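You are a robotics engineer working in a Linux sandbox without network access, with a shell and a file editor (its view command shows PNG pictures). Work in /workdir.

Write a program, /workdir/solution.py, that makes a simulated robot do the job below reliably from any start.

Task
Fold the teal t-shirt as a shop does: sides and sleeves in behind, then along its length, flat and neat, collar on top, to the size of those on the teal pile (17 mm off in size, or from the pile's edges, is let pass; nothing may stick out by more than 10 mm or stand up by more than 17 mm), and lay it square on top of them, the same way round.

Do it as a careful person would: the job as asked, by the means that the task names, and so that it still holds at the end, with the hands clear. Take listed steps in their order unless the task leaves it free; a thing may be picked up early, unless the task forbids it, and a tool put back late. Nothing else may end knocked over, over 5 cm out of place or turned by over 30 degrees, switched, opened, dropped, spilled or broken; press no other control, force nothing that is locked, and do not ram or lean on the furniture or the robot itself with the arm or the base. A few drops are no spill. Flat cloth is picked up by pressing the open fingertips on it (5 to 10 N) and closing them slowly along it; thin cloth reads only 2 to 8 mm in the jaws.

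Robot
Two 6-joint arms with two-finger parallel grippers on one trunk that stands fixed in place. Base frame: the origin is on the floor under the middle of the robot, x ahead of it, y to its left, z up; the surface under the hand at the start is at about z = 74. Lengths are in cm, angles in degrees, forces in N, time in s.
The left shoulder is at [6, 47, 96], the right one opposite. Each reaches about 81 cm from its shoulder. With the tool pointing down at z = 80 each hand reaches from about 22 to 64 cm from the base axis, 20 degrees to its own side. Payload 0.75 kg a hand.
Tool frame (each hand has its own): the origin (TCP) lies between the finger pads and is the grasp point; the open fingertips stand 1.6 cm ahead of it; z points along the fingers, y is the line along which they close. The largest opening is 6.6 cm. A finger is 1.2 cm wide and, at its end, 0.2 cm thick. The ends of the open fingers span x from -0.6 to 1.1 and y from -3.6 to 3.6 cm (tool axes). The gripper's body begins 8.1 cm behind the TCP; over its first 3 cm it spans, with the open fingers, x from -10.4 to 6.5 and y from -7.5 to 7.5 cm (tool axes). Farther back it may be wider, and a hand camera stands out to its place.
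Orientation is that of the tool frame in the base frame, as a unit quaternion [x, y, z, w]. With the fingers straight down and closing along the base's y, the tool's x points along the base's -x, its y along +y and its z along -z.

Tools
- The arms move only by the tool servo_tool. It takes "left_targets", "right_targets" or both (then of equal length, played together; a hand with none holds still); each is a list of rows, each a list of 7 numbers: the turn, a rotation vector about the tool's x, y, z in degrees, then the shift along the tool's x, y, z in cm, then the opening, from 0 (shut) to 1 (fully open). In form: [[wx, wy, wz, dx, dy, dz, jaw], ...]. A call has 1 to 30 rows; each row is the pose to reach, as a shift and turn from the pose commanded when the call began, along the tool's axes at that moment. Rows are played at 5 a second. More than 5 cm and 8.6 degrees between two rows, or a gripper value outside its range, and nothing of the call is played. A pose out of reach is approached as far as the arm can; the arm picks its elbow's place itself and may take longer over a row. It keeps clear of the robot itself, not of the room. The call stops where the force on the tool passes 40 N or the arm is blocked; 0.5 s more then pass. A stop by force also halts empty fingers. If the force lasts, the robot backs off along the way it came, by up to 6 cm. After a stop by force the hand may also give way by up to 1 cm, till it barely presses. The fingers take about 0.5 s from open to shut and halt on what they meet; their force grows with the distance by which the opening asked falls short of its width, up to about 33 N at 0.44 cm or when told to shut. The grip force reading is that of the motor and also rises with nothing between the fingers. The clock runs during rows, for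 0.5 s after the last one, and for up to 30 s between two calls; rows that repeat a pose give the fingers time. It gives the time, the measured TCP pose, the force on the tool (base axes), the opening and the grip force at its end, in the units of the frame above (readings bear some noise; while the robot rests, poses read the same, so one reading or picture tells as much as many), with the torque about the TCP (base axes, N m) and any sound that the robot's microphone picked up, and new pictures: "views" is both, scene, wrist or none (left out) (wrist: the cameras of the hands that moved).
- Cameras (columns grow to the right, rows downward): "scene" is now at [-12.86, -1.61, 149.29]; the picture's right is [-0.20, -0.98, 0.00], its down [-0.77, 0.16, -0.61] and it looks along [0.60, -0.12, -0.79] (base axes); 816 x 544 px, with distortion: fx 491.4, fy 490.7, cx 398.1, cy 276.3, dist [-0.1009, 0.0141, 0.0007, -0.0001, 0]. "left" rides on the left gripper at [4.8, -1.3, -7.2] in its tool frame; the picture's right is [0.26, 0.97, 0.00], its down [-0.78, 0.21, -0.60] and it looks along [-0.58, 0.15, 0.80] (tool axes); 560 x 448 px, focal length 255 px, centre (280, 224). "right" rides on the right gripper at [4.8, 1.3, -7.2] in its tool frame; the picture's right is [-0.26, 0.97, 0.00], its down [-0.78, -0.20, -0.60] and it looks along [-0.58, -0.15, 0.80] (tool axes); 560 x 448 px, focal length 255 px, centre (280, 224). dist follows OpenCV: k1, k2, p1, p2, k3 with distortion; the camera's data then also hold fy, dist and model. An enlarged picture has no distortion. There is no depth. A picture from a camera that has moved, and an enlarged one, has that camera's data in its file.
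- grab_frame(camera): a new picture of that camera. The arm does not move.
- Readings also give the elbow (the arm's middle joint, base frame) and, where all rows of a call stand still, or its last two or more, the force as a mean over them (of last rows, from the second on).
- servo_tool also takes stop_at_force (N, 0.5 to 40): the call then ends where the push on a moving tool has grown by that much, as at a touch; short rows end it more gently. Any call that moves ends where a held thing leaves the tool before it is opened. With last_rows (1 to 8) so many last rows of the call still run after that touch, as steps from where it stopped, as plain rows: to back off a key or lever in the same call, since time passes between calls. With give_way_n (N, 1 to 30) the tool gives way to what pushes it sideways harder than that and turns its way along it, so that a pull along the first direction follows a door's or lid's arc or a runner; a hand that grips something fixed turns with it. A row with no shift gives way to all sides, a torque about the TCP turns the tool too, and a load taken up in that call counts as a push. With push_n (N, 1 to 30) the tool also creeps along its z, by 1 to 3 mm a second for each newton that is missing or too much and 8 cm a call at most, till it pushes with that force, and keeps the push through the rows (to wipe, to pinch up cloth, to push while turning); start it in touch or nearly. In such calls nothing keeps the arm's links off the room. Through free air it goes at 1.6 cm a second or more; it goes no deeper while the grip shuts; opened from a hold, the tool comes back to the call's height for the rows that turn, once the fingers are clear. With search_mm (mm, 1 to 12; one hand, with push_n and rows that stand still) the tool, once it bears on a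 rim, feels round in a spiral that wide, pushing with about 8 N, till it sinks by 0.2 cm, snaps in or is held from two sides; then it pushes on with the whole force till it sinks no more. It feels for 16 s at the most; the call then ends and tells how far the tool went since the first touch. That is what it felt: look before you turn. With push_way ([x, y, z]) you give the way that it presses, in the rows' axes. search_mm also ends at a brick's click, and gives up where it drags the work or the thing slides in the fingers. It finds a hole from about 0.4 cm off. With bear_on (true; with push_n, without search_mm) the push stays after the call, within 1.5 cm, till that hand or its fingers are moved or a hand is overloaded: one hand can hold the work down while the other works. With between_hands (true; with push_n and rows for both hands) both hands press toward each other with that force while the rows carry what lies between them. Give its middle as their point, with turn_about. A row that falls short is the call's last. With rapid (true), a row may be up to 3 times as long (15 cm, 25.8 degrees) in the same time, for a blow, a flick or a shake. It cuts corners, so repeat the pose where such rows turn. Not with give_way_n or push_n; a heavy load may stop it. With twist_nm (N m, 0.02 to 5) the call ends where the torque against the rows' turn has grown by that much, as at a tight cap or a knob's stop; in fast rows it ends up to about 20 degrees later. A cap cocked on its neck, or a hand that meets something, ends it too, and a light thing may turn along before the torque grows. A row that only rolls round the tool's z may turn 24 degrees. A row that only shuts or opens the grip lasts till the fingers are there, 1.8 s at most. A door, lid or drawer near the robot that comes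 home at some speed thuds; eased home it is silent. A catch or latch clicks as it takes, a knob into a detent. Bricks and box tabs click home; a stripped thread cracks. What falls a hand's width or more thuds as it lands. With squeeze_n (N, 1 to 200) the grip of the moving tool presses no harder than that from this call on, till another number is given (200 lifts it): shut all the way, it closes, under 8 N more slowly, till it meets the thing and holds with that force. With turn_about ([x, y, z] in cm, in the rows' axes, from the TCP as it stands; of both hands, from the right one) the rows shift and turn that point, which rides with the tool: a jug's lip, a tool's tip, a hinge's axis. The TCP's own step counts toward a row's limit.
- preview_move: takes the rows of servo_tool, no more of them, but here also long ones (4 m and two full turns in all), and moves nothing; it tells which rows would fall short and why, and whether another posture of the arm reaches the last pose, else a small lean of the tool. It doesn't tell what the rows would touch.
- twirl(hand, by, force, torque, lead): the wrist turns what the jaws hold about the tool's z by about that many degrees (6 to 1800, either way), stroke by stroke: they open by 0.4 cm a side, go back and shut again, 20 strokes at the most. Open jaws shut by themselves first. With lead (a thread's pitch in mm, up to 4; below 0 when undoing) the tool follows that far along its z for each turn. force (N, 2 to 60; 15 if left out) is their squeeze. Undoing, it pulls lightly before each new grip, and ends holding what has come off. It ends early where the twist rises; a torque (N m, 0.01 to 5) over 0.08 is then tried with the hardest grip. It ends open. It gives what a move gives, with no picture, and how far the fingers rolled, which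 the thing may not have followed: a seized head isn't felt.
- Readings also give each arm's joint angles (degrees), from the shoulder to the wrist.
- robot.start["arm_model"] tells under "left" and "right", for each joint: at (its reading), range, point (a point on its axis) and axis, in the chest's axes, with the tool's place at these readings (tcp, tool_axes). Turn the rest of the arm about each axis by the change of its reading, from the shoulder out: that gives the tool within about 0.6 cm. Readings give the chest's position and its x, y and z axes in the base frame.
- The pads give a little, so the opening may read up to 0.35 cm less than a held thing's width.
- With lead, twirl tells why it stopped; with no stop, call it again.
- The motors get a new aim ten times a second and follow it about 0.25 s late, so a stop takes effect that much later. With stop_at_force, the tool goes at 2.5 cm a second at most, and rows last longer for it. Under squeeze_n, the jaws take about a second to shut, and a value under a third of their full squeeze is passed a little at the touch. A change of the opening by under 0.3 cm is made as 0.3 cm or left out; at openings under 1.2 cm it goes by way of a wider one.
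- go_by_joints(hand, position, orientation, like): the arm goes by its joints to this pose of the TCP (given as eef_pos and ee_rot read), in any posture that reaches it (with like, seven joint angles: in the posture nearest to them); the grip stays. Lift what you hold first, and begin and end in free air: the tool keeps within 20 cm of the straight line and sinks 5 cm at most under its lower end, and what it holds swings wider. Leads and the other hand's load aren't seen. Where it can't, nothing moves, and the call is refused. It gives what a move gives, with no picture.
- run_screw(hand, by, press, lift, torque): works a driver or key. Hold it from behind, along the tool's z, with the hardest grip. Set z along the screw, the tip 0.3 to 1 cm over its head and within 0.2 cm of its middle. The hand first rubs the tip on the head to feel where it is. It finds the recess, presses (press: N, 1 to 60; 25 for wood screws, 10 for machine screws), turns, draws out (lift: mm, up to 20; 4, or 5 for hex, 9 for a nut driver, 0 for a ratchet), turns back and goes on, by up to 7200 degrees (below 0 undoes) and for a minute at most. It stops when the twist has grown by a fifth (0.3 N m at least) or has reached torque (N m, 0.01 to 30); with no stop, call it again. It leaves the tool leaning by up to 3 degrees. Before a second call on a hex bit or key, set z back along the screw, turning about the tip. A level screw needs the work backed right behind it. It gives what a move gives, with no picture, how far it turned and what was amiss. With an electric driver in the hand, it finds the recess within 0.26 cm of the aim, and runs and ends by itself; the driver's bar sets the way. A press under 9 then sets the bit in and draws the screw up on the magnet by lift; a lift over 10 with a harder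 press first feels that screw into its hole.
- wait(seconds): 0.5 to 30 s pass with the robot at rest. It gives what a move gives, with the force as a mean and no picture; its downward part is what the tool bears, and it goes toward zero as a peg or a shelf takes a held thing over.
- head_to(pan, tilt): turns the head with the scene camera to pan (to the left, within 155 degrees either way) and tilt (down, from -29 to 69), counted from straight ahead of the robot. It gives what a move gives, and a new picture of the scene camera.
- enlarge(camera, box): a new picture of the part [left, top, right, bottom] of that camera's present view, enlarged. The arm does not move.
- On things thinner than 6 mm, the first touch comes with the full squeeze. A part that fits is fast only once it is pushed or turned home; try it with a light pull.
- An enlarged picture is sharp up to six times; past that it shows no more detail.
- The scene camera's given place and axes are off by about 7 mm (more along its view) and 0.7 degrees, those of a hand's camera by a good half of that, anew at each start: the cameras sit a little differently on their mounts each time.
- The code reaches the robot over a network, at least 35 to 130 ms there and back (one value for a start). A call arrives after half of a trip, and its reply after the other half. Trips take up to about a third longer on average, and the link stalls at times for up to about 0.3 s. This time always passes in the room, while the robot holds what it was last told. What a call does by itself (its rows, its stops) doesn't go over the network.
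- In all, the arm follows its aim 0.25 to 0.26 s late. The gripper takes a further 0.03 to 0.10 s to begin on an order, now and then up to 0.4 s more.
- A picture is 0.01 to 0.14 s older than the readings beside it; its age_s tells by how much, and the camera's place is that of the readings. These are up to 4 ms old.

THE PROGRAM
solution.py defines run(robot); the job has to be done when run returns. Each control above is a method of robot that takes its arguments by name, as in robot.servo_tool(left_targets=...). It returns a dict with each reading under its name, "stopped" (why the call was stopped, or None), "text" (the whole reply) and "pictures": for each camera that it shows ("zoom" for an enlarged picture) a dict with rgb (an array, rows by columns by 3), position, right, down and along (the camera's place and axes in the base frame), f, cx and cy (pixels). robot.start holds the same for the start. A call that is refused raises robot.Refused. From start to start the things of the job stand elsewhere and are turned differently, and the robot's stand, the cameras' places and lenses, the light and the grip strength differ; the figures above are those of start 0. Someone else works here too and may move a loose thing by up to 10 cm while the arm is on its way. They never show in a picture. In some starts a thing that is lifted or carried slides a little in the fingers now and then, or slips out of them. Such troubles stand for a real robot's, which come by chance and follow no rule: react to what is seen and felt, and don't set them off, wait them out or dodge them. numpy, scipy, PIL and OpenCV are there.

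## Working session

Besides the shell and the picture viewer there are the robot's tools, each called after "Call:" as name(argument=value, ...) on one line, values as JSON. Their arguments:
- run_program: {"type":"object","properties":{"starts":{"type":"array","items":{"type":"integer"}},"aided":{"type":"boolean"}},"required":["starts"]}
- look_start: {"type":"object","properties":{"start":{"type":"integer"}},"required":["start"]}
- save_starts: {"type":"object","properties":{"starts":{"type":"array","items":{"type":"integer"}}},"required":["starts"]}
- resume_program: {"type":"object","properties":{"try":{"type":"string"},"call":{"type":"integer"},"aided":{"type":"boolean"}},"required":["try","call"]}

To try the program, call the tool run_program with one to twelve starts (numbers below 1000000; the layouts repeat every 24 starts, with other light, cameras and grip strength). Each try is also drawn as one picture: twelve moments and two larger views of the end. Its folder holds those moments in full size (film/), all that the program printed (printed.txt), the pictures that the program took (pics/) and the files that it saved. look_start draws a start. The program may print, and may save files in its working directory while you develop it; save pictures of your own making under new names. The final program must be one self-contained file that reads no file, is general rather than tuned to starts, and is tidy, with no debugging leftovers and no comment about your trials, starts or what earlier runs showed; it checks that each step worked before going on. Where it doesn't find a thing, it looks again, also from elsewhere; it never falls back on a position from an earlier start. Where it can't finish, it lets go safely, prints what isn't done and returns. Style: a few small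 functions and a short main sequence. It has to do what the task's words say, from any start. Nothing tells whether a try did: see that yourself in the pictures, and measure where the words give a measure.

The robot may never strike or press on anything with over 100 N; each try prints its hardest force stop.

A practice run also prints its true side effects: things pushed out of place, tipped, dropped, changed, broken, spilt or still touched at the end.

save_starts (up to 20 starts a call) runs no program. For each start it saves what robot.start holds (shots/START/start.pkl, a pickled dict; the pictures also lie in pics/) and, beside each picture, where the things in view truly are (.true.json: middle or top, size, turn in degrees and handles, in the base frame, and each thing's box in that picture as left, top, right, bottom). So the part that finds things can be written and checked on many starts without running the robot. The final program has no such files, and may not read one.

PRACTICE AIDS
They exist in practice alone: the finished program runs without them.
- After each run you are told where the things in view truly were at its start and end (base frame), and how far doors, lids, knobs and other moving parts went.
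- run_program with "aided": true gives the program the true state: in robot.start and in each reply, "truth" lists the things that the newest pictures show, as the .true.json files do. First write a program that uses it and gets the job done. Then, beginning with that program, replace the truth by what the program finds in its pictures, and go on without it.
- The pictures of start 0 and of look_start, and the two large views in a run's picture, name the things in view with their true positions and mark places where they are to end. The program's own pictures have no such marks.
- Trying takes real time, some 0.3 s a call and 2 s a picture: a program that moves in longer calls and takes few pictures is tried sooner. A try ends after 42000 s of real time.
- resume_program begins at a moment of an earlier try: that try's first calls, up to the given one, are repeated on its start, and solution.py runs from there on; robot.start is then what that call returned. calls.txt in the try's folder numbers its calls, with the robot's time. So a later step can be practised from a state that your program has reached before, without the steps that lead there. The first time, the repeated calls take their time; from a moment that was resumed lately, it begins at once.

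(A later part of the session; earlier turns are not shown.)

```bash
cd /workdir && sed -n 720,1200p dev/main.py; cat dev/aids.txt; cat dev/build.py; cat dev/dry.py
```

```text
    return fine


def plan_push(pile, goal):
    """The first of the fewest pushes that bring the pile near the goal, if any do.

    It aims a little toward the clear middle, where the pile can be pushed from every side."""
    aim = complex(*goal.origin + min(0.16 * norm(CLEAR - goal.origin), 1.8) * unit(CLEAR - goal.origin))

    def cost(middle, heading):
        return np.maximum(abs(middle - aim), 1) + 0.25 * np.maximum(abs(heading - goal.heading) - 11, 0)

    middle, heading, first = np.array([complex(*pile.origin)]), np.array([pile.heading]), None
    best = cost(middle, heading)[0] - 0.3, None
    for count in range(5):
        origin, choice = np.nonzero(possible(middle[:, None], heading[:, None]))
        middle, heading, _ = pushed(middle[origin], heading[origin], PUSHES[:, choice], 1)
        first, costs = first[origin] if count else choice, cost(middle, heading) + 2.2 * count
        order = np.argsort(costs)
        cells = np.round(np.c_[middle.real / 3, middle.imag / 3, heading / 12][order]) @ [1e4, 1e2, 1]
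        keep = order[np.sort(np.unique(cells, return_index=True)[1])[:400]]
        if len(keep) and costs[keep[0]] < best[0]:
            best = costs[keep[0]], PUSHES[:, first[keep[0]]]
        middle, heading, first = middle[keep], heading[keep], first[keep]
    return best[1]


def pushing_pose(hand, xy, toward, facing):
    """A waypoint for a push low on the pile: both fingertips square to it, the wrist well behind them."""
    best = np.clip(3 * (xy[0] - 26) / max(way(toward)[0], 0.1), 0, 18)
    lean, roll = (a.ravel() for a in np.meshgrid(np.arange(-36, 37, 2), np.arange(-24, 25)))
    wrist = xy + (HAND + TIP) * np.sin(np.radians(np.c_[-lean, roll * way(lean)[0]])) @ [way(toward), way(toward + 90)]
    short = np.maximum(norm(wrist - SHOULDER[hand][:2]) - REACH + 0.4, 0)
    k = np.argmin(abs(lean - best) + 12 * np.maximum(min(best, 10) - lean, 0) + 3 * abs(roll) + 100 * short)
    R = tilted(tilted(tool(toward + facing), toward + 180, lean[k]), toward + 90, roll[k])
    height = np.interp(norm(xy - SHOULDER[hand][:2]), (30, 50), (1.0, 0.1))
    return at(xy, height + 2.8 * abs(R[2, 1]) + 0.6 * abs(R[2, 0])), R, 0.85


def push_pile(arms, pile, push):
    """Makes the push with open fingers, and tells where the pile should then lie."""
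    hand = "left" if push[0] > 0 else "right"
    stages = [pushed(complex(*pile.origin), pile.heading, push, t, back)
              for t, back in ((0, 3.5), (0, 1.5), *((t, 0) for t in np.linspace(0, 1, 6)), (1, 2.5))]
    tips = [(np.array([tip.real, tip.imag]), heading + push[1]) for _, heading, tip in stages]
    facing = 180 * (abs(wrap(tips[5][1] - bearing(hand, tips[5][0]))) > 90)
    path = [pushing_pose(hand, xy, toward, facing) for xy, toward in tips]
    p, R, jaw = path[0]
    arms.move({hand: [(p + 18 * UP, R, jaw), (p + 10 * UP, R, jaw)]}, step=FAST)
    whole = arms.move({hand: path[:2]}, step=3) and arms.move({hand: path[2:-1]}, step=2.6)
    arms.move({hand: [path[-1] if whole else arms.shifted(hand, 0)]})
    arms.park(hand)
    middle, heading, _ = stages[-1 if whole else 4]
    return Frame((middle.real, middle.imag), heading)


def push_pile_home(scene):
    """Pushes the pile back to its place by its sides, so that the shirt on it is not touched."""
    for left in range(12, -1, -1):
        pile, home = scene.find_pile(scene.pile), scene.home
        off = max(norm(pile.origin - home.origin) / 2.8, abs(pile.heading - home.heading) / 18)
        push = plan_push(pile, home) if off > 1 and left else None
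        log("pile", pile.origin, round(pile.heading, 1), "off %.2f" % off, push)
        verdict(scene, None)  # dev
        if push is None:
            return need(off < 1.5, "the pile is not back in its place")
        scene.pile = push_pile(scene.arms, pile, push)
        log("expect", scene.pile.origin, round(scene.pile.heading, 1))


# --------------------------------------------------------------- spreading

def end_of(outline, hand, score):
    """A spot for a pinch across that end of the cloth which scores highest of those in the hand's reach."""
    within = (norm(outline - SHOULDER[hand][:2]) < 72) & (outline[:, 0] > 25.5)
    end = outline[np.where(within, score, -np.inf).argmax()]
    into = inward(outline, end)
    return np.maximum(end + 2.6 * into, [26.5, -np.inf]), angle(into) + 90


def drag(arms, start, end):
    """Lets the shirt hang from the left hand over the start and lays it out from there to the end."""
    top = at(start, 54), tool(bearing("left", start), 45), 0
    low = end - 8 * unit(np.subtract(end, start))
    arms.carry({"left": [arms.shifted("left", 12 * UP), top, top]})
    arms.carry({"left": [(at(low, 6), tool(bearing("left", low), 10), 0), (at(end, 2.5), tool(bearing("left", end)), 0)]})


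def lay(arms, top, end, height, span, drop):
    """Lets the shirt hang between both hands and lays it down toward the robot, its other face up.

    Top and end are the right hand's x and y, and the direction to the left hand."""
    top, end, was = np.array(top, float), np.array(end, float), angle(arms.place("left") - arms.place("right"))
    log("span", span, norm(arms.place("left") - arms.place("right")))

    def pose(hand, t, z):
        *right, line = top + t * (end - top)
        xy = right + span * way(line) * (hand == "left")
        return at(xy, z), arms.upright(hand, xy, wrap(line - was), line + 90, 18), 0

    up = {h: [arms.shifted(h, 10 * UP)] + 2 * [pose(h, 0, height)] for h in SIDE}
    down = {h: [pose(h, 0.04, height - drop), pose(h, 0.86, 4.5), pose(h, 1, 1.5)] for h in SIDE}
    arms.carry(up)
    arms.carry(down, 3.6)


def make_room(scene):
    """Draws the shirt out on the left of the table and slides the pile aside; returns the shirt's free end."""
    arms = scene.arms
    if scene.height > PILE:
        scene.take(arms.pinch, {"left": (scene.pile(-2, -7), 0)}, floor=PILE + 0.6)
        scene.height = PILE
    else:
        outline = scene.look()
        scene.take(arms.pinch, {"left": end_of(outline, "left", -norm(outline - SHOULDER["left"][:2]))})
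    drag(arms, (62, 50), (31, 10))
    arms.release("left")
    scene.look()
    slide_pile(scene, ASIDE, 2.5, 8)
    outline = scene.look()
    return end_of(outline, "left", norm(outline - [31, 10]))


def spread(scene):
    """Stretches the shirt from a sleeve to the opposite hem corner, then lays it flat by its far side."""
    arms = scene.arms
    if scene.height > PILE or scene.pile is scene.home or norm(scene.pile.origin - ASIDE.origin) > 6:
        spot = make_room(scene)
    else:
        outline = scene.look()
        spot = end_of(outline, "left", outline[:, 0] - 20 * (outline[:, 1] < 8))
    scene.take(arms.pinch, {"left": spot})
    drag(arms, (33, -3), (52, 50))
    outline = scene.look()
    scene.take(arms.pinch, {"right": end_of(outline, "right", norm(outline - [52, 50]))})
    lay(arms, (62, -1, 90), (29, 0, 86), 36, norm(arms.place("left") - arms.place("right")) + 2, 0)
    arms.release("left")
    yoke, share = match(scene.look(), YOKE | SLEEVE, Frame((50, 37), 41), 11, 12)
    log("diag", yoke.origin, yoke.heading, share)
    need(share > 0.7 and yoke.heading > 29, "the shirt does not open")
    scene.take(arms.pinch, {"left": (yoke(12, -4.8), yoke.heading - 90)})
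    turn_over(arms)


def turn_over(arms):
    """Lays the shirt, which is held by a shoulder and a hem corner, on its other face."""
    gap = norm(arms.place("left") - arms.place("right"))
    lay(arms, (65, -3, 73), (27.5, 2, 81), 42, min(max(gap + 1, 35), gap + 5), 3)
    arms.release(*SIDE)


# ----------------------------------------------------------------- folding

def fold_over(arms, goals, toward, lean, floor):
    """Carries what each hand holds over an arch to its (place, spin, height of the arch)."""
    paths = {h: [] for h in goals}
    for h, (goal, spin, arch) in goals.items():
        for degrees in (40, 90, 135, 180):
            t = (1 - way(degrees)[0]) / 2
            xy = arms.place(h) + (goal - arms.place(h)) * t
            height = max(2.5 * (degrees < 90), arch * way(degrees)[1] + (floor + 0.6) * t)
            paths[h].append((at(xy, height), arms.upright(h, xy, spin * t, toward, lean * t), 0))
    arms.carry(paths, 2.8)
    arms.settle(*goals)


def fold_first_side(scene, shirt):
    """Hangs the shirt by the line of its fold, so that the side falls in behind, and lays it face down."""
    arms, top, low, span = scene.arms, shirt.top, shirt.low, 39.3
    scene.take(arms.gather, {"right": (low(13.5, -41.6), low.heading - 90)})
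    scene.take(arms.pinch, {"left": (top(8.9, -3.9), top.heading - 90)})
    lay(arms, (65, -3, 72), (26, 1, 78.5), 41, span, 5)
    skew = wrap(arms.closing["right"] - low.heading + 90)
    fold_over(arms, {"right": (arms.place("left") - span * way(93.5), 2 * skew, 4.5)}, 0, 10, 0.6)
    arms.release(*SIDE, toward={"left": 180, "right": 0})


def fold_second_side(scene, shirt):
    """Folds the far hem corner and sleeve over a line that lies the pile's width from the first fold."""
    arms, low, sleeve = scene.arms, shirt.low, shirt.sleeve
    body, rows = Frame(shirt.top.origin, angle(shirt.top.origin - low(0, -43.5))), np.arange(-40, -7)
    first = np.polyfit(rows, -breadth(body.local(shirt.outline), -1, rows), 1)
    shoulder, hem = (body(max(np.polyval(first, v) + WIDTH - 0.8, least), v) for v, least in ((-8, 8.3), (-40, 7)))
    line = Frame(shoulder, angle(shoulder - hem))
    log("first fold", np.polyval(first, [-8, -40]), breadth(body.local(shirt.outline), -1, rows[::3]).round(1))
    scene.take(arms.gather, {"right": (low(14, -41.6), low.heading - 90),
                             "left": (sleeve(22.2, -11.5), line.heading - 90)})
    goals = {}
    for h, beyond in (("left", 0.7), ("right", -0.5)):
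        u, v = line.local(arms.place(h))
        spin = np.clip(2 * wrap(line.heading - 90 - arms.closing[h]), -90, 90)
        goals[h] = line(-u - beyond, v), spin, min(u + 1, 7.5)
    close_up(scene, line(0, -12), "held", 1.0)  # dev
    fold_over(arms, goals, line.heading + 90, 25, 1.0)
    wrist_left(scene)  # dev
    arms.release(*SIDE, toward=dict.fromkeys(SIDE, line.heading + 90))
    return line.heading


def flat_shirt(scene):
    outline = scene.look()
    shirt = FlatShirt(scene.view, outline)
    need(shirt.spread, "the shirt does not lie flat")
    return shirt


def fold_sides(scene):
    """Folds both sides and sleeves in behind, having first turned the shirt face up where it is not."""
    shirt = flat_shirt(scene)
    if not shirt.face_up:
        scene.take(scene.arms.pinch, {"right": (shirt.low(14.3, -41.5), shirt.low.heading - 90),
                                      "left": (shirt.top(12, -4.8), shirt.top.heading - 90)})
        turn_over(scene.arms)
        shirt = flat_shirt(scene)
        need(shirt.face_up, "the front of the shirt does not show")
    fold_first_side(scene, shirt)
    shirt = flat_shirt(scene)
    need(shirt.neat and not shirt.face_up, "the first side is not folded neatly")
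    heading = fold_second_side(scene, shirt)
    strip = Strip(scene.look(0.6), heading)
    close_up(scene, strip.frame(0, -21), "strip", 1.35)  # dev
    need(strip.neat, "the second side is not folded neatly")
    return strip


# ----------------------------------------------------------- onto the pile

OVERHANG = 36.4


def line_up(scene, strip):
    """Slides the strip under open fingertips into line with the station, and the pile up to its hem."""
    arms, start = scene.arms, strip.frame
    goal, poses, paths = Frame(STATION(0.3, -17 - strip.length), STATION.heading + 180), {}, {}
    spots = {"left": (0, -3.6), "right": (0, 5 - strip.length)}
    for h, spot in spots.items():
        R, _ = pinch_pose(h, max(start(spot), goal(spot), key=lambda xy: norm(xy - SHOULDER[h][:2])), start.heading - 90)
        poses[h] = at(start(spot), 0.25 + 1.1 * norm(R[:2, 2])), R, 0.5
    arms.press(poses, 7)
    for h, spot in spots.items():
        by = np.append(goal(spot) - start(spot), 0)
        lag = give(h, poses[h][0], 5 * unit(by)) + np.append(0.2 * SIDE[h] * way(goal.heading), 0)
        R = turn(UP, goal.heading - start.heading) @ poses[h][1]
        paths[h] = [(arms.aim[h][0] + by + then, R, 0.5) for then in (lag, 2 * UP, 7 * UP)]
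    arms.move({h: path[:1] for h, path in paths.items()}, step=2)
    arms.move({h: path[1:] for h, path in paths.items()})
    arms.park(*SIDE)
    strip = Strip(scene.look(0.6), goal.heading)
    need(strip.length > 40.5 and norm(strip.frame.origin - goal.origin) < 4, "the shirt does not slide")
    slide_pile(scene, STATION, 1.2, 3.5)
    close_up(scene, scene.pile(0, -10), "station", 1.3)  # dev
    return strip


def take_edges(scene, frame, spots, leans, floor):
    """Gathers both side edges of the strip, each at its hand's (distance from the middle, place along it)."""
    spots = {h: (frame(SIDE[h] * (u - 2.7), v), frame.heading - 90 * SIDE[h]) for h, (u, v) in spots.items()}
    scene.take(scene.arms.gather, spots, tilt=-1, floor=floor, facing=-90, leans=leans)
    log("held at", {h: frame.local(scene.arms.pose(h)[0][:2]) for h in SIDE})


def draw_hem_onto_pile(scene, strip):
    """Draws the hem end so far onto the pile that the rest, folded over, will just cover it."""
    arms, pile, frame, back = scene.arms, scene.pile, strip.frame, scene.pile.heading + 180
    edge = {h: np.median(breadth(strip.local, side, np.arange(2, 6) - strip.length)) for h, side in SIDE.items()}
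    take_edges(scene, frame, {h: (edge[h], 2.6 - strip.length) for h in SIDE}, dict.fromkeys(SIDE, 16), 0)
    held, end = {h: arms.aim[h][1] for h in SIDE}, strip.length - OVERHANG - 2.6

    def paths(*stops):
        return {h: [(at(Frame(xy, heading)(side * (edge[h] - 1.9), 0), PILE + height),
                     tilted(turn(UP, wrap(heading - frame.heading)) @ held[h], heading - 90 * side, 10), 0)
                    for xy, heading, height in stops] for h, side in SIDE.items()}

    arms.carry(paths((frame(0, 0.6 - strip.length), frame.heading, 5), (pile(0, -11), back, 6),
                     (pile(0, end - 8), back, 4.5)), 2.6)
    tail, rows = Frame(pile.origin, back).local(scene.look_at_both()), np.arange(25, 34)
    off = np.median(breadth(tail, 1, rows) - breadth(tail, -1, rows)) / 2
    back += np.clip(np.degrees(off / (21 + end)), -6, 6)
    log("tail off", off)
    arms.carry(paths((pile(0, end - 4.5), back, 3.2), (pile(0, end), back, 1.6)), 2.2)
    arms.settle(*SIDE)
    arms.release(*SIDE, toward={h: back - 90 * side for h, side in SIDE.items()})


def side_hold(out, side, pitch, roll):
    """A hand at the side edge of a strip: fingers pitched down and inward, and rolled as the held end turns over."""
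    return tilted(tool(out - 90), out, 90 - pitch) @ turn(UP, -side * roll)


def fold_collar_over(scene, strip):
    """Takes both shoulders and folds the collar half over the hem half, face up."""
    arms, pile, back, half = scene.arms, scene.pile, scene.pile.heading + 180, strip.width / 2 - 0.15
    outline = scene.look_at_both()
    close_up(scene, pile(0, -12), "drawn", 1.3)  # dev
    local = Frame(pile.origin, back).local(outline)
    yoke, share = refit(outline, Frame(pile(0, -rim(local, np.arange(-7, 8)).max()), back), *strip.collar_end())
    log("yoke", pile.local(yoke.origin), yoke.heading - back, share.mean())
    need(share.mean() > 0.7 and norm(pile.local(yoke.origin) + [0, OVERHANG]) < 4.5, "the hem did not come onto the pile")
    depths, ends = np.arange(6.25, 9.1, 0.25), {"left": 12.5, "right": 11.9}
    far = {"left": [norm(pile(1.2 - half, ends["left"] - v) - SHOULDER["left"][:2]) > 74.4 for v in depths[:-1]],
           "right": [norm(yoke(-half, -v) - SHOULDER["right"][:2]) > 71.3 for v in depths[:-1]]}
    depth = {h: depths[sum(far[h])] for h in SIDE}
    log("depth", depth)
    take_edges(scene, yoke, {h: (half, -depth[h]) for h in SIDE}, {"left": 0, "right": 26}, 0.2)

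    def pose(h, ahead, height, inset, pitch, lean, roll):
        side = SIDE[h]
        R = tilted(side_hold(back - 90 * side, side, pitch + lean / 2 * (side > 0), roll), back, lean * (side < 0))
        return at(pile(side * (inset - half), ahead), PILE + height), R, 0

    def path(h):
        start, end, short = depth[h] - OVERHANG, ends[h] - depth[h], 11 * (h == "right")
        return [pose(h, start + 1.5, 2, 2.1, 78, 0, 20), pose(h, start + 5, 7, 1.8, 66, 0, 60),
                pose(h, start + 12, 10, 1.5, 60, 5, 95), pose(h, -10, 11, 1.3, 58, 12, 125),
                pose(h, -2, 9.5, 1.2, 60, 22, 150 - short / 2),
                pose(h, end - 1.5, 5.5, 1.1, 64, 30, 170 - short), pose(h, end, 2.4, 1.1, 66, 34, 180 - short)]

    arms.carry({h: path(h) for h in SIDE}, 2.5)
    scene.height = LADEN
    arms.settle(*SIDE)
    arms.release(*SIDE, toward={h: back - 90 * side for h, side in SIDE.items()}, stroke=2.6)


def pat_fold(scene):
    """Presses the corners of the fold flat."""
    arms, pile = scene.arms, scene.pile
    for u in (7, -7):
        R, _ = pinch_pose("right", pile(u, -9.3), pile.heading - 90)
        arms.press({"right": (at(pile(u, -9.3), PILE + 1.2), R, 0.4)}, 9)
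        arms.move({"right": [arms.shifted("right", 6 * UP)]})
    arms.park("right")


def check_result(scene):
    """Makes sure that the shirt lies on the pile with nothing hanging out."""
    outline = scene.look_at_both()
    verdict(scene, outline)  # dev


# -------------------------------------------------------------------- main

ATTEMPTS, PATIENCE = 16, 900


def let_go(arms):
    """Puts down on the table whatever the hands still hold, and clears them away."""
    for hand, other, xy in (("right", "left", (38, 12)), ("left", "right", (42, 28))):
        if arms.holds(hand) and not arms.holds(other) and arms.aim[hand][0][2] > TABLE + 10:
            arms.move({hand: [(at(xy, 9), tool(bearing(hand, xy)), 0)]})
        if norm(arms.place(hand) - PARK[hand][:2]) > 5:
            arms.release(hand)


def fold_shirt(scene):
    """Tries from the start till the shirt lies folded on the pile; tells what kept it from that otherwise."""
    for _ in range(ATTEMPTS):
        try:
            spread(scene)
            strip = line_up(scene, fold_sides(scene))
            draw_hem_onto_pile(scene, strip)
            fold_collar_over(scene, strip)
            check_result(scene)  # dev
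            pat_fold(scene)
            return check_result(scene)
        except (Trouble, scene.arms.robot.Refused) as trouble:
            log("TROUBLE", trouble)
            let_go(scene.arms)
            undone = f"The shirt is not folded onto the pile: {trouble}."
        if scene.arms.reply["time"] > PATIENCE or overdue(scene):
            break
    return undone


def run(robot):
    arms = Arms(robot)
    try:
        arms.park(*SIDE)
        scene = Scene(robot, arms)
        undone = fold_shirt(scene)
        print(undone or "The shirt lies folded on the pile.")
        top_view(scene)  # dev
        if scene.height > PILE:
            push_pile_home(scene)
        else:
            slide_pile(scene, scene.home, 2.5, 17)
        top_view(scene)  # dev
    except (Trouble, robot.Refused) as trouble:
        let_go(arms)
        print(f"Not done: {trouble}.")
import os, pickle, time, inspect
START = int(os.getcwd().split('start')[-1].split('_')[0]) if 'start' in os.getcwd() else -1
T0 = time.time(); LOG = open('log.txt', 'w'); N = [0]; NOW = [0]
np.set_printoptions(suppress=True, linewidth=200, precision=2)
def log(*a):
    if a and isinstance(a[0], str) and a[0] == 'move':
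        arms = a[1]; r = arms.reply; s = f"  t={r['time']:.1f}"; NOW[0] = r['time']
        for h in a[2]:
            p, R = arms.pose(h); q, Q, j = arms.aim[h]
            s += f" | {h[0]} {np.round(q-[0,0,74],1)} e{np.round(p-q,1)} lean{np.degrees(np.arccos(np.clip(-Q[2,2],-1,1))):.0f} F{np.round(r[h+'_ft_force']).astype(int)} T{np.round(r[h+'_ft_torque'],2)} o{r[h+'_opening']:.2f} g{r[h+'_gripper_force']:.0f}"
        extra = [l for l in r['text'].split('\n') if not l.startswith(('time', 'left_', 'right_', 'chest', 'head', 'left joints', 'right joints'))]
        print(s, *extra, file=LOG, flush=True)
    else: print(f'[{time.time()-T0:.0f}|{NOW[0]:.0f}]', *a, file=LOG, flush=True)
def dump(tag, *a):
    N[0] += 1; name = f'{N[0]:02d}_{tag}'
    if isinstance(a[0], np.ndarray) and a[0].ndim == 3:
        cv2.imwrite(name + '.png', a[0][..., ::-1]); a = a[1:]
    pickle.dump(a, open(name + '.pkl', 'wb')); return name
def truth(rep, name='teal t-shirt'):
    ts = [t for t in rep.get('truth', []) if (t['name'] == name if name != 'folded' else name in t['name'])]
    return max(ts, key=lambda t: t.get('centre', [0, 0, 0])[2]) if ts else None
def note(scene):
    tag = inspect.stack()[2].function; t = truth(scene.eye.reply)
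    log('look', dump(tag, scene.view, scene.shirt, t, scene.pile.origin, scene.pile.heading, truth(scene.eye.reply, 'folded')), 'area', round(area(scene.shirt)), 'top_z', t and t['top_z'])
def close_up(scene, c, tag, r=1):
    p = scene.eye.picture([at(c + [a * r, b * r], z) for a in (-16, 16) for b in (-18, 18) for z in (0, 6)]); t = truth(scene.eye.reply); P = scene.pile; f = truth(scene.eye.reply, 'folded')
    name = dump('z_' + tag, p['rgb'], {k: v for k, v in p.items() if k != 'rgb'}, t, P.origin, P.heading, f)
    if f: log(name, 'true pile', f['centre'], f['yaw'] + 90, 'seen', P.origin, P.heading)
    if t and tag in ('strip', 'one'): log(name, 'top_z', t['top_z'])
    elif t and tag != 'held': log(name, 'TRUE', t['top_z'], P.local(np.array(t['corners'])[:, :2]).round(1).tolist(), P.local(np.array(t['neck'][:2])), P.local(np.array(t['own_corners'])[:, :2]).round(1).tolist())
def verdict(scene, outline): close_up(scene, scene.pile.origin, 'laid', .9)
def wrist_picture(scene, tag):
    p = scene.arms.robot.grab_frame(camera='right')['pictures']['right']; P = scene.pile
    dump('w_' + tag, p['rgb'], {k: v for k, v in p.items() if k != 'rgb'}, P.origin, P.heading); scene.arms.park('right')
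def wrist_left(scene):
    dump('w_left', scene.arms.robot.grab_frame(camera='left')['pictures']['left']['rgb'])
def side_view(scene):
    xy = scene.pile.origin + [0, -25]; R = tool(88, 42)
    scene.arms.move({'right': [(at(xy, 18), R, 1)]}, step=FAST); scene.arms.move({'right': [(at(xy, 10), R, 1)] * 2}); wrist_picture(scene, 'side')
def top_view(scene):
    c = scene.pile.origin; b = bearing('right', c); R = tool(b, -8); xy = c - 3 * way(b)
    scene.arms.move({'right': [(at(xy, 32), R, 1)] * 2}, step=FAST); wrist_picture(scene, 'top')
def overdue(scene): return time.time() - T0 > V['real']
exec(VARIANTS)
import sys,re
s=open('/workdir/dev/main.py').read()
if sys.argv[1:]==['final']:
    out=[l for l in s.split('\n') if not l.strip().startswith(('log(','dump(')) and not l.endswith('# dev')]
    s='\n'.join(out).replace(' or overdue(scene)','').replace(' or V["lenient"]','')
else:
    a=open('/workdir/dev/aids.txt').read().replace('exec(VARIANTS)',open('/workdir/dev/variants.txt').read())
    s=s.replace('class Trouble(',a+'\n\nclass Trouble(',1)
open('/workdir/solution.py','w').write(s); compile(s,'s','exec')
import sys,os,numpy as np,pickle,re,inspect,cv2,glob
n=int(sys.argv[1]); os.makedirs(f'/workdir/tmp/dry_start{n}',exist_ok=True); os.chdir(f'/workdir/tmp/dry_start{n}'); sys.path[:0]=['/workdir','/workdir/dev']
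import solution as S,fake
from solution import *
S.find_fingers=lambda p,t,R: (1,*project(p,t)); S.close_up=lambda *a:0; S.dump=lambda t,*a:t
SRC=sys.argv[3] if len(sys.argv)>3 else '015_start50'
def ld(k): f=glob.glob(f'/workdir/runs/{SRC}/??_{k}.pkl')[0]; return cv2.imread(f[:-3]+'png')[...,::-1],pickle.load(open(f,'rb'))[0]
FOLDED=np.array([(0,-1.15),(2.8,-.75),(4.95,0),(5.8,-.9),(8.85,-1.9),(9,-21.8),(0,-21.8)]); CAM=np.array([-12.,0,149])
r=fake.Fake(n%24); W={'pile':Frame((54.7,-14.6),-28) if n%2 else Frame((41.6,-35),20),'flat':0,'spread':0,'top':4.2}
rng=np.random.default_rng(n); push=S.slide
def slide(a,s,e):
    F=push(a,s,e); W['pile']=Frame(F.origin+rng.normal(0,.4,2),s.heading+(F.heading-s.heading)*.87+rng.normal(0,1)); return F
S.slide=slide; pp=S.push_pile
def push2(a,p,q):
    F=pp(a,p,q); W['pile']=Frame(F.origin+rng.normal(0,.6,2),F.heading+rng.normal(0,2)); return F
S.push_pile=push2
def views(eye):
    st=[f.function for f in inspect.stack()]; im=np.full((740,1360,3),180,'u1'); src=None; F=None
    if '__init__' in st: k='start'
    elif 'make_room' in st: k='cigar' if W.get('cig') else 'start'; W['cig']=1
    elif 'spread' in st: k=['held','diag'][W['spread']%2]; W['spread']+=1
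    elif 'fold_sides' in st: k=['flip','oneside','strip'][min(W['flat'],2)]; W['flat']+=1
    else: k='strip'
    v,o=ld(k)
    if k=='strip' and 'fold_sides' not in st:
        s=Strip(o,85); P=W['pile']; F=Frame(STATION(.3,-17-s.length),90)
        if 'draw_hem_onto_pile' in st: F=Frame(P(0,-45),P.heading+180)
        if 'fold_collar_over' in st: F=Frame(P(0,-S.OVERHANG),P.heading+180)
        o=F(s.local)
        if 'line_up' in st or 'draw_hem_onto_pile' in st or 'fold_collar_over' in st: im[filled(o)]=(40,130,125)
        else: W['top']=7.5
    else: m=filled(o,.5); im[m]=v[m]
    for z in np.linspace(0,W['top'],8):
        p=W['pile'](.94*(along(FOLDED,.2)[0]+[0,10.9])); im[filled(CAM[:2]+(p-CAM[:2])*74.7/(75-z))]=(40,130,125)
    eye.reply={}; yield im
S.Eye.views=views
def hook(name,top):
    f=getattr(S,name)
    def g(*a): r.box=W['pile']; r.top=top; f(*a); r.box=None
    setattr(S,name,g)
hook('draw_hem_onto_pile',4.5); hook('fold_collar_over',6.3); hook('pat_fold',6.3)
for h in SHOULDER: r.r[h+'_ft_force']=[0,0,9]
S.ATTEMPTS=1; S.run(r); L=open('log.txt').read().split('\n'); k=[i for i,l in enumerate(L) if sys.argv[2] in l][0]
print('\n'.join(re.sub(r' e\[.*?\]| [FT]\[.*?\]| g\d+','',l)[:170] for l in L[k:] if 'pile?' not in l))
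```

```bash
cd /workdir && ls runs | tail -15 && ls dev && cat dev/variants.txt && cat dev/stereo.py && cat dev/pushsim.py
```

```text
031_start95
032_start85
033_start85
034_start100
034_start101
034_start102
034_start103
034_start104
034_start105
034_start106
034_start107
034_start96
034_start97
034_start98
034_start99
__pycache__
aids.txt
b3.py
b4.py
b5.py
b6.py
build.py
calview.py
core.py
core_b4.py
core_b5.py
core_b6.py
core_e7.py
crop.py
dry.py
dry0.py
dry4.py
dry5.py
dry6.py
drye.py
e1.py
e4.py
e5.py
e7.py
e8.py
fake.py
gridview.py
hooks.py
ik.py
laden.py
lib0.py
main.py
main_031.py
main_033.py
main_034.py
main_sidepush.py
mont.py
pushfit.py
pushlog.py
pushlog2.py
pushsim.py
queue.txt
stereo.py
t_push.txt
t_sides.txt
t_twist.txt
trans.py
v.sh
variants.txt
wedge.py
wedge2.py
wedge3.py
wedge4.py
V = dict(real=7000)
import sys,glob,pickle,cv2,numpy as np,os
os.chdir('/workdir/tmp'); sys.path.insert(0,'/workdir')
from solution import project,Frame,angle,norm
from scipy.optimize import minimize
S=12; u,v=np.meshgrid(np.arange(-13,13,1/S),np.arange(14,-14,-1/S))
def load(f):
    cam,t,o,h,_=pickle.load(open(f,'rb')); im=cv2.imread(f[:-3]+'png'); g=np.log(im[...,1].astype('f4')+5)
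    return cam,np.array(t['own_corners']+[t['neck']])[:,:2],Frame(o,h),g,im,t['top_z']
def warp(V,F,z,src=3):
    p=project(V[0],np.dstack([F(np.dstack([u,v])),u*0+z])).astype('f4'); return cv2.remap(V[src],p[...,0],p[...,1],cv2.INTER_LINEAR)
def hp(a): a=cv2.GaussianBlur(a,(0,0),1)-cv2.GaussianBlur(a,(0,0),4); return a/np.sqrt(cv2.GaussianBlur(a*a,(0,0),6)+1e-6)
outs=[]
for d in sys.argv[1:]:
    fs=sorted(glob.glob(d+'/*z_laid.pkl'))[2:]; Vs=[load(f) for f in fs]; A=Vs[0]; FA=A[2]; loc=FA.local(A[1]); Fs=[FA]
    for B in Vs[1:]:
        a,b=(loc-loc.mean(0))@[1,1j],(B[1]-B[1].mean(0))@[1,1j]; F=Frame((0,0),90+np.degrees(np.angle(np.sum(b*a.conj())))); Fs.append(Frame(B[1].mean(0)-F(loc.mean(0)),F.heading))
    zs=np.arange(77.5,83.6,.15); ref=[hp(warp(A,FA,z)) for z in zs]; vol=0; m=(abs(u)<8)&(abs(v)<9)
    for B,F in list(zip(Vs,Fs))[1:4]:
        ws=[hp(warp(B,F,z)) for z in zs]; e=(F.local(B[0]['position'][:2])-FA.local(A[0]['position'][:2])); e=e/norm(e); best=None
        for s in np.arange(-6,7,1.5):
            M=np.float32([[1,0,-e[1]*s],[0,1,-e[0]*s]]); c=np.array([cv2.GaussianBlur(r*cv2.warpAffine(w,M,w.shape[::-1]),(0,0),8) for r,w in zip(ref,ws)]); q=c.max(0)[m].mean()
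            if best is None or q>best[0]: best=q,c
        k=best[1].argmax(0)
        if np.isscalar(vol): vol=best[1]; k0=k
        else: vol=vol+np.roll(best[1],int(np.median((k0-k)[m])),0)
    H=zs[vol.argmax(0)]; H=cv2.medianBlur(H.astype('f4'),5); ok=vol.max(0)>.35*np.median(vol.max(0)[m])+.3*np.median(vol.max(0)[m]); mm=ok&(abs(u)<8.5)&(abs(v)<10)
    H+=A[5]-np.percentile(H[mm],99); print(d[-12:],'top',A[5],'median',np.median(H[mm]).round(2),'p10/90',np.percentile(H[mm],[10,90]).round(1))
    c=cv2.applyColorMap(np.uint8(np.clip((H-79.5)/3*255,0,255)),cv2.COLORMAP_JET); c[~ok]=0; t=warp(A,FA,81,4)
    for k in range(-10,11,5):
        for im in (c,t): cv2.line(im,((k+13)*S,0),((k+13)*S,6),(255,255,255)); cv2.line(im,(0,(14-k)*S),(6,(14-k)*S),(255,255,255))
    cv2.putText(t,d[-8:],(3,20),0,.5,(0,0,255)); outs.append(np.vstack([t,c]))
outs+=[outs[0]*0]*(-len(outs)%4); cv2.imwrite('a.jpg',np.vstack([np.hstack(outs[i:i+4]) for i in range(0,len(outs),4)]))
import sys,os,time; os.chdir('/workdir/tmp'); sys.path.insert(0,'/workdir'); import solution as S; from solution import *
L="0 (39.9,-35.2,-13) 1 (39.6,-25.3,7) 2 (39.5,-22.3,-6) 3 (48.8,-43,-21) 4 (46.4,-31.4,1) 5 (41.8,-29.6,-23) 6 (56.6,-19.8,14) 7 (37,-35.1,3) 8 (40.5,-30.1,-18) 9 (43,-29.7,31) 10 (52.2,-20.1,-14) 11 (39.5,-34.3,26) 12 (49,-25.5,-12) 13 (55.5,-23.8,-12) 14 (44.9,-25.2,-14) 15 (54.7,-14.6,-28) 16 (40.8,-31.3,6) 17 (47.5,-25.6,-14) 18 (52.2,-17.7,-12) 19 (43.9,-29.7,-11) 20 (41,-39.8,1) 21 (42.4,-45.6,-28) 22 (52.6,-20.5,31) 23 (41.6,-23.8,-30)".split()
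rng=np.random.default_rng(int(sys.argv[1])); T=['']; N=[0]; S.log=lambda *a:0; S.verdict=lambda *a:0
if len(sys.argv)>2: S.LEAN=float(sys.argv[2])
class Sc:
    arms=None
    def find_pile(s,g): s.pile=g; return g
def push(arms,pile,p):
    m,h,_=pushed(complex(*pile.origin),pile.heading,p,1); e=.35+.03*p[2]*(1+.5*abs(p[3])); N[0]+=1
    F=Frame(np.array([m.real,m.imag])+rng.normal(0,e,2),h+rng.normal(0,1.2+2*e)); T[0]+=f' {"L" if p[0]>0 else "R"}{p[1]:.0f}/{p[2]:.0f}/{p[3]}>({F.origin[0]:.0f},{F.origin[1]:.0f},{F.heading:.0f})'; return F
S.push_pile=push; ns=[]; bad=0; t0=time.time()
for k,v in zip(L[::2],L[1::2]):
    v=eval(v); s=Sc(); s.home=Frame(v[:2],v[2]); s.pile=Frame(STATION.origin+rng.normal(0,.5,2),STATION.heading+rng.normal(0,1.5)); T[0]=f'{k} {v}'; N[0]=0
    try: push_pile_home(s)
    except Trouble: T[0]+=' FAIL'; bad+=1
    ns.append(N[0])
    if len(sys.argv)>3 or N[0]>5 or 'FAIL' in T[0]: print(T[0],'off %.1f %.0f'%(norm(s.pile.origin-s.home.origin),s.pile.heading-s.home.heading))
print('mean',np.mean(ns),'max',max(ns),'bad',bad,'s/plan',(time.time()-t0)/sum(ns))
```

```bash
cd /workdir && for s in 96 99 101 106 97 98; do echo "=== $s"; grep "TROUBLE\|diag\|\] flat\|\] strip\|MISS" runs/034_start$s/log.txt | cut -c1-190; done
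```

```text
=== 96
[2442|118] diag [42.53 40.59] 43.86693775083707 0.7682926829268293
[3149|140] flat [30.76 36.68] [125.45 134.    99.92   0.55   0.5    0.8 ] [-6.79 23.33] face 0.010 umin -23.8 False False
[3149|140] TROUBLE the shirt does not lie flat
[4379|182] diag [40.41 37.9 ] 49.32736424630679 0.573170731707317
[4379|182] TROUBLE the shirt does not open
[4958|207] TROUBLE the cloth is out of reach
[5968|247] diag [58.26 32.93] 27.43849367857189 0.6829268292682927
[5968|247] TROUBLE the shirt does not open
[6757|288] diag [51.66 47.91] 25.988425989569645 0.3170731707317073
[6757|288] TROUBLE the shirt does not open
[7543|335] diag [34.1  32.11] 38.606776196728454 0.6097560975609756
[7543|335] TROUBLE the shirt does not open
=== 99
[2211|131] diag [37.54 44.66] 55.76001350102848 0.4024390243902439
[2211|131] TROUBLE the shirt does not open
[3372|177] diag [57.62 33.52] 25.359323364167945 0.7439024390243902
[3372|177] TROUBLE the shirt does not open
[4428|222] diag [56.72 51.02] 22.34434631871792 0.24390243902439024
[4428|222] TROUBLE the shirt does not open
[5327|264] diag [45.84 36.7 ] 48.6959224397443 0.9878048780487805
[5789|285] flat [42.05 41.26] [87.9  84.39 89.66  0.98  1.    0.97] [-1.87  0.41] face 0.048 umin -15.4 True False
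[6445|322] flat [40.85 42.62] [87.69 89.82 82.87  0.88  1.    1.  ] [-0.    0.43] face 0.010 umin -9.0 True False
[6445|322] TROUBLE the first side is not folded neatly
[7144|362] diag [54.58 34.15] 23.403452772597046 0.6829268292682927
[7144|362] TROUBLE the shirt does not open
=== 101
[2314|120] diag [57.31 33.15] 23.66030908068581 0.7560975609756098
[2314|120] TROUBLE the shirt does not open
[3406|160] diag [54.43 39.16] 36.330565101117536 0.21951219512195122
[3406|160] TROUBLE the shirt does not open
[4438|205] diag [57.94 33.41] 26.83109689880367 0.7682926829268293
[4438|205] TROUBLE the shirt does not open
[5354|244] diag [50.13 44.9 ] 27.829886914327147 0.43902439024390244
[5354|244] TROUBLE the shirt does not open
[6447|290] diag [56.71 32.73] 27.15724810442799 0.7926829268292683
[6447|290] TROUBLE the shirt does not open
[6679|312] TROUBLE the cloth is out of reach
[7277|352] diag [42.37 39.97] 64.20385422489119 0.36585365853658536
[7277|352] TROUBLE the shirt does not open
=== 106
[2228|113] diag [48.96 36.97] 42.57935364823286 0.9146341463414634
[3075|138] flat [44.73 41.11] [75.63 62.59 78.66  0.98  0.97  0.97] [-8.    4.01] face 0.016 umin -11.2 True False
[3468|161] flat [43.5  40.26] [85.94 72.58 85.34  0.98  0.97  1.  ] [-4.46 -0.36] face 0.010 umin -13.9 True False
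[3468|161] TROUBLE the front of the shirt does not show
[4488|202] diag [50.21 35.6 ] 37.749542495473904 0.8536585365853658
[4971|223] flat [43.97 39.14] [79.29 98.56 76.11  0.98  0.5   1.  ] [-13.47  10.47] face 0.015 umin -13.0 False False
[4971|223] TROUBLE the shirt does not lie flat
[5814|260] diag [49.44 37.75] 41.6314856883563 0.9878048780487805
[6237|281] flat [44.19 41.99] [83.57 68.11 79.95  0.98  1.    0.97] [-6.33  0.28] face 0.007 umin -14.8 True False
[6637|306] flat [44.66 41.94] [85.26 77.97 83.51  0.86  1.    1.  ] [-3.84 -0.12] face 0.055 umin -14.5 True False
[7157|343] flat [41.16 42.82] [84.96 89.41 98.12  1.    1.    0.97] [2.32 1.81] face 0.007 umin -9.3 True False
[7157|343] TROUBLE the first side is not folded neatly
=== 97
[1997|120] diag [49.99 36.81] 36.311035362495275 1.0
[2776|141] flat [43.71 40.61] [83.09 62.56 78.04  0.98  0.95  1.  ] [-10.08  -0.05] face 0.043 umin -14.0 True False
[3552|178] flat [41.21 42.19] [83.82 97.04 82.69  1.    1.    1.  ] [3.75 2.48] face 0.018 umin -8.5 True False
[3552|178] TROUBLE the first side is not folded neatly
[4859|219] diag [50.15 33.51] 36.98825914856602 0.8902439024390244
[5434|241] flat [43.37 38.43] [71.17 51.56 62.68  0.95  1.    1.  ] [-6.9   0.28] face 0.023 umin -9.9 True False
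[5890|267] flat [43.9  41.95] [87.77 91.35 74.25  0.86  1.    0.97] [-2.15  1.91] face 0.022 umin -17.2 True False
[5890|267] TROUBLE the front of the shirt does not show
[6680|307] diag [51.24 36.06] 39.315998896754635 0.9878048780487805
[7080|332] flat [44.09 41.31] [81.01 70.28 71.41  0.98  1.    0.97] [-7.32  0.81] face 0.042 umin -12.1 True False
[7539|371] flat [40.93 42.87] [88.37 93.68 87.2   0.98  1.    1.  ] [0.66 0.01] face 0.011 umin -9.8 True True
[7904|394] strip [37.88 43.17] [90.6  44.07 18.46  0.36] True [7.6 8.5 9.  9.4 9.4 9.4 9.4 9.5 9.5 9.6 9.6 9.1 8.8 8.6] [9.2 9.2 9.2 9.3 9.2 9.1 9.1 9.2 9.3 9.3 9.2 9.3 9.5 9.5]
[7980|408] strip [37.6  51.49] [90.03 44.12 18.43  0.37] True [7.6 8.5 9.1 9.3 9.4 9.4 9.5 9.4 9.5 9.5 9.6 9.2 8.8 8.8] [8.8 9.  9.1 9.1 9.2 9.1 9.2 9.3 9.4 9.3 9.2 9.2 9.3 9.4]
=== 98
[2737|138] diag [37.27 41.52] 30.074518217457793 0.7926829268292683
[3338|160] flat [34.31 40.29] [104.5   88.41 119.92   0.71   0.95   0.97] [-11.87   4.62] face 0.006 umin -19.2 False False
[3338|160] TROUBLE the shirt does not lie flat
[4395|200] diag [49.3  35.19] 42.002609817028855 0.9634146341463414
[5088|226] flat [43.51 38.8 ] [77.41 56.95 76.42  0.98  1.    1.  ] [-10.02   1.55] face 0.050 umin -11.3 True False
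[5890|263] flat [40.76 42.52] [88.35 85.82 83.68  0.95  1.    1.  ] [-1.71 -0.69] face 0.012 umin -8.8 True True
[6179|283] strip [40.88 42.84] [87.17 43.59 18.48  0.43] True [9.1 9.2 9.3 9.6 9.5 9.7 9.5 9.4 9.1 9.1 8.9 8.8 8.7 8.7] [8.8 9.6 9.6 9.6 9.3 9.2 9.  9.1 9.2 9.3 9.2 9.  8.7 8.7]
[6294|295] strip [37.96 51.36] [90.64 43.5  18.85  0.32] True [9.2 9.4 9.3 9.5 9.6 9.7 9.7 9.4 9.2 9.3 9.2 9.3 9.5 9.6] [8.9 9.5 9.6 9.6 9.3 9.4 9.3 9.3 9.5 9.6 9.5 9.4 9.2 9.2]
```

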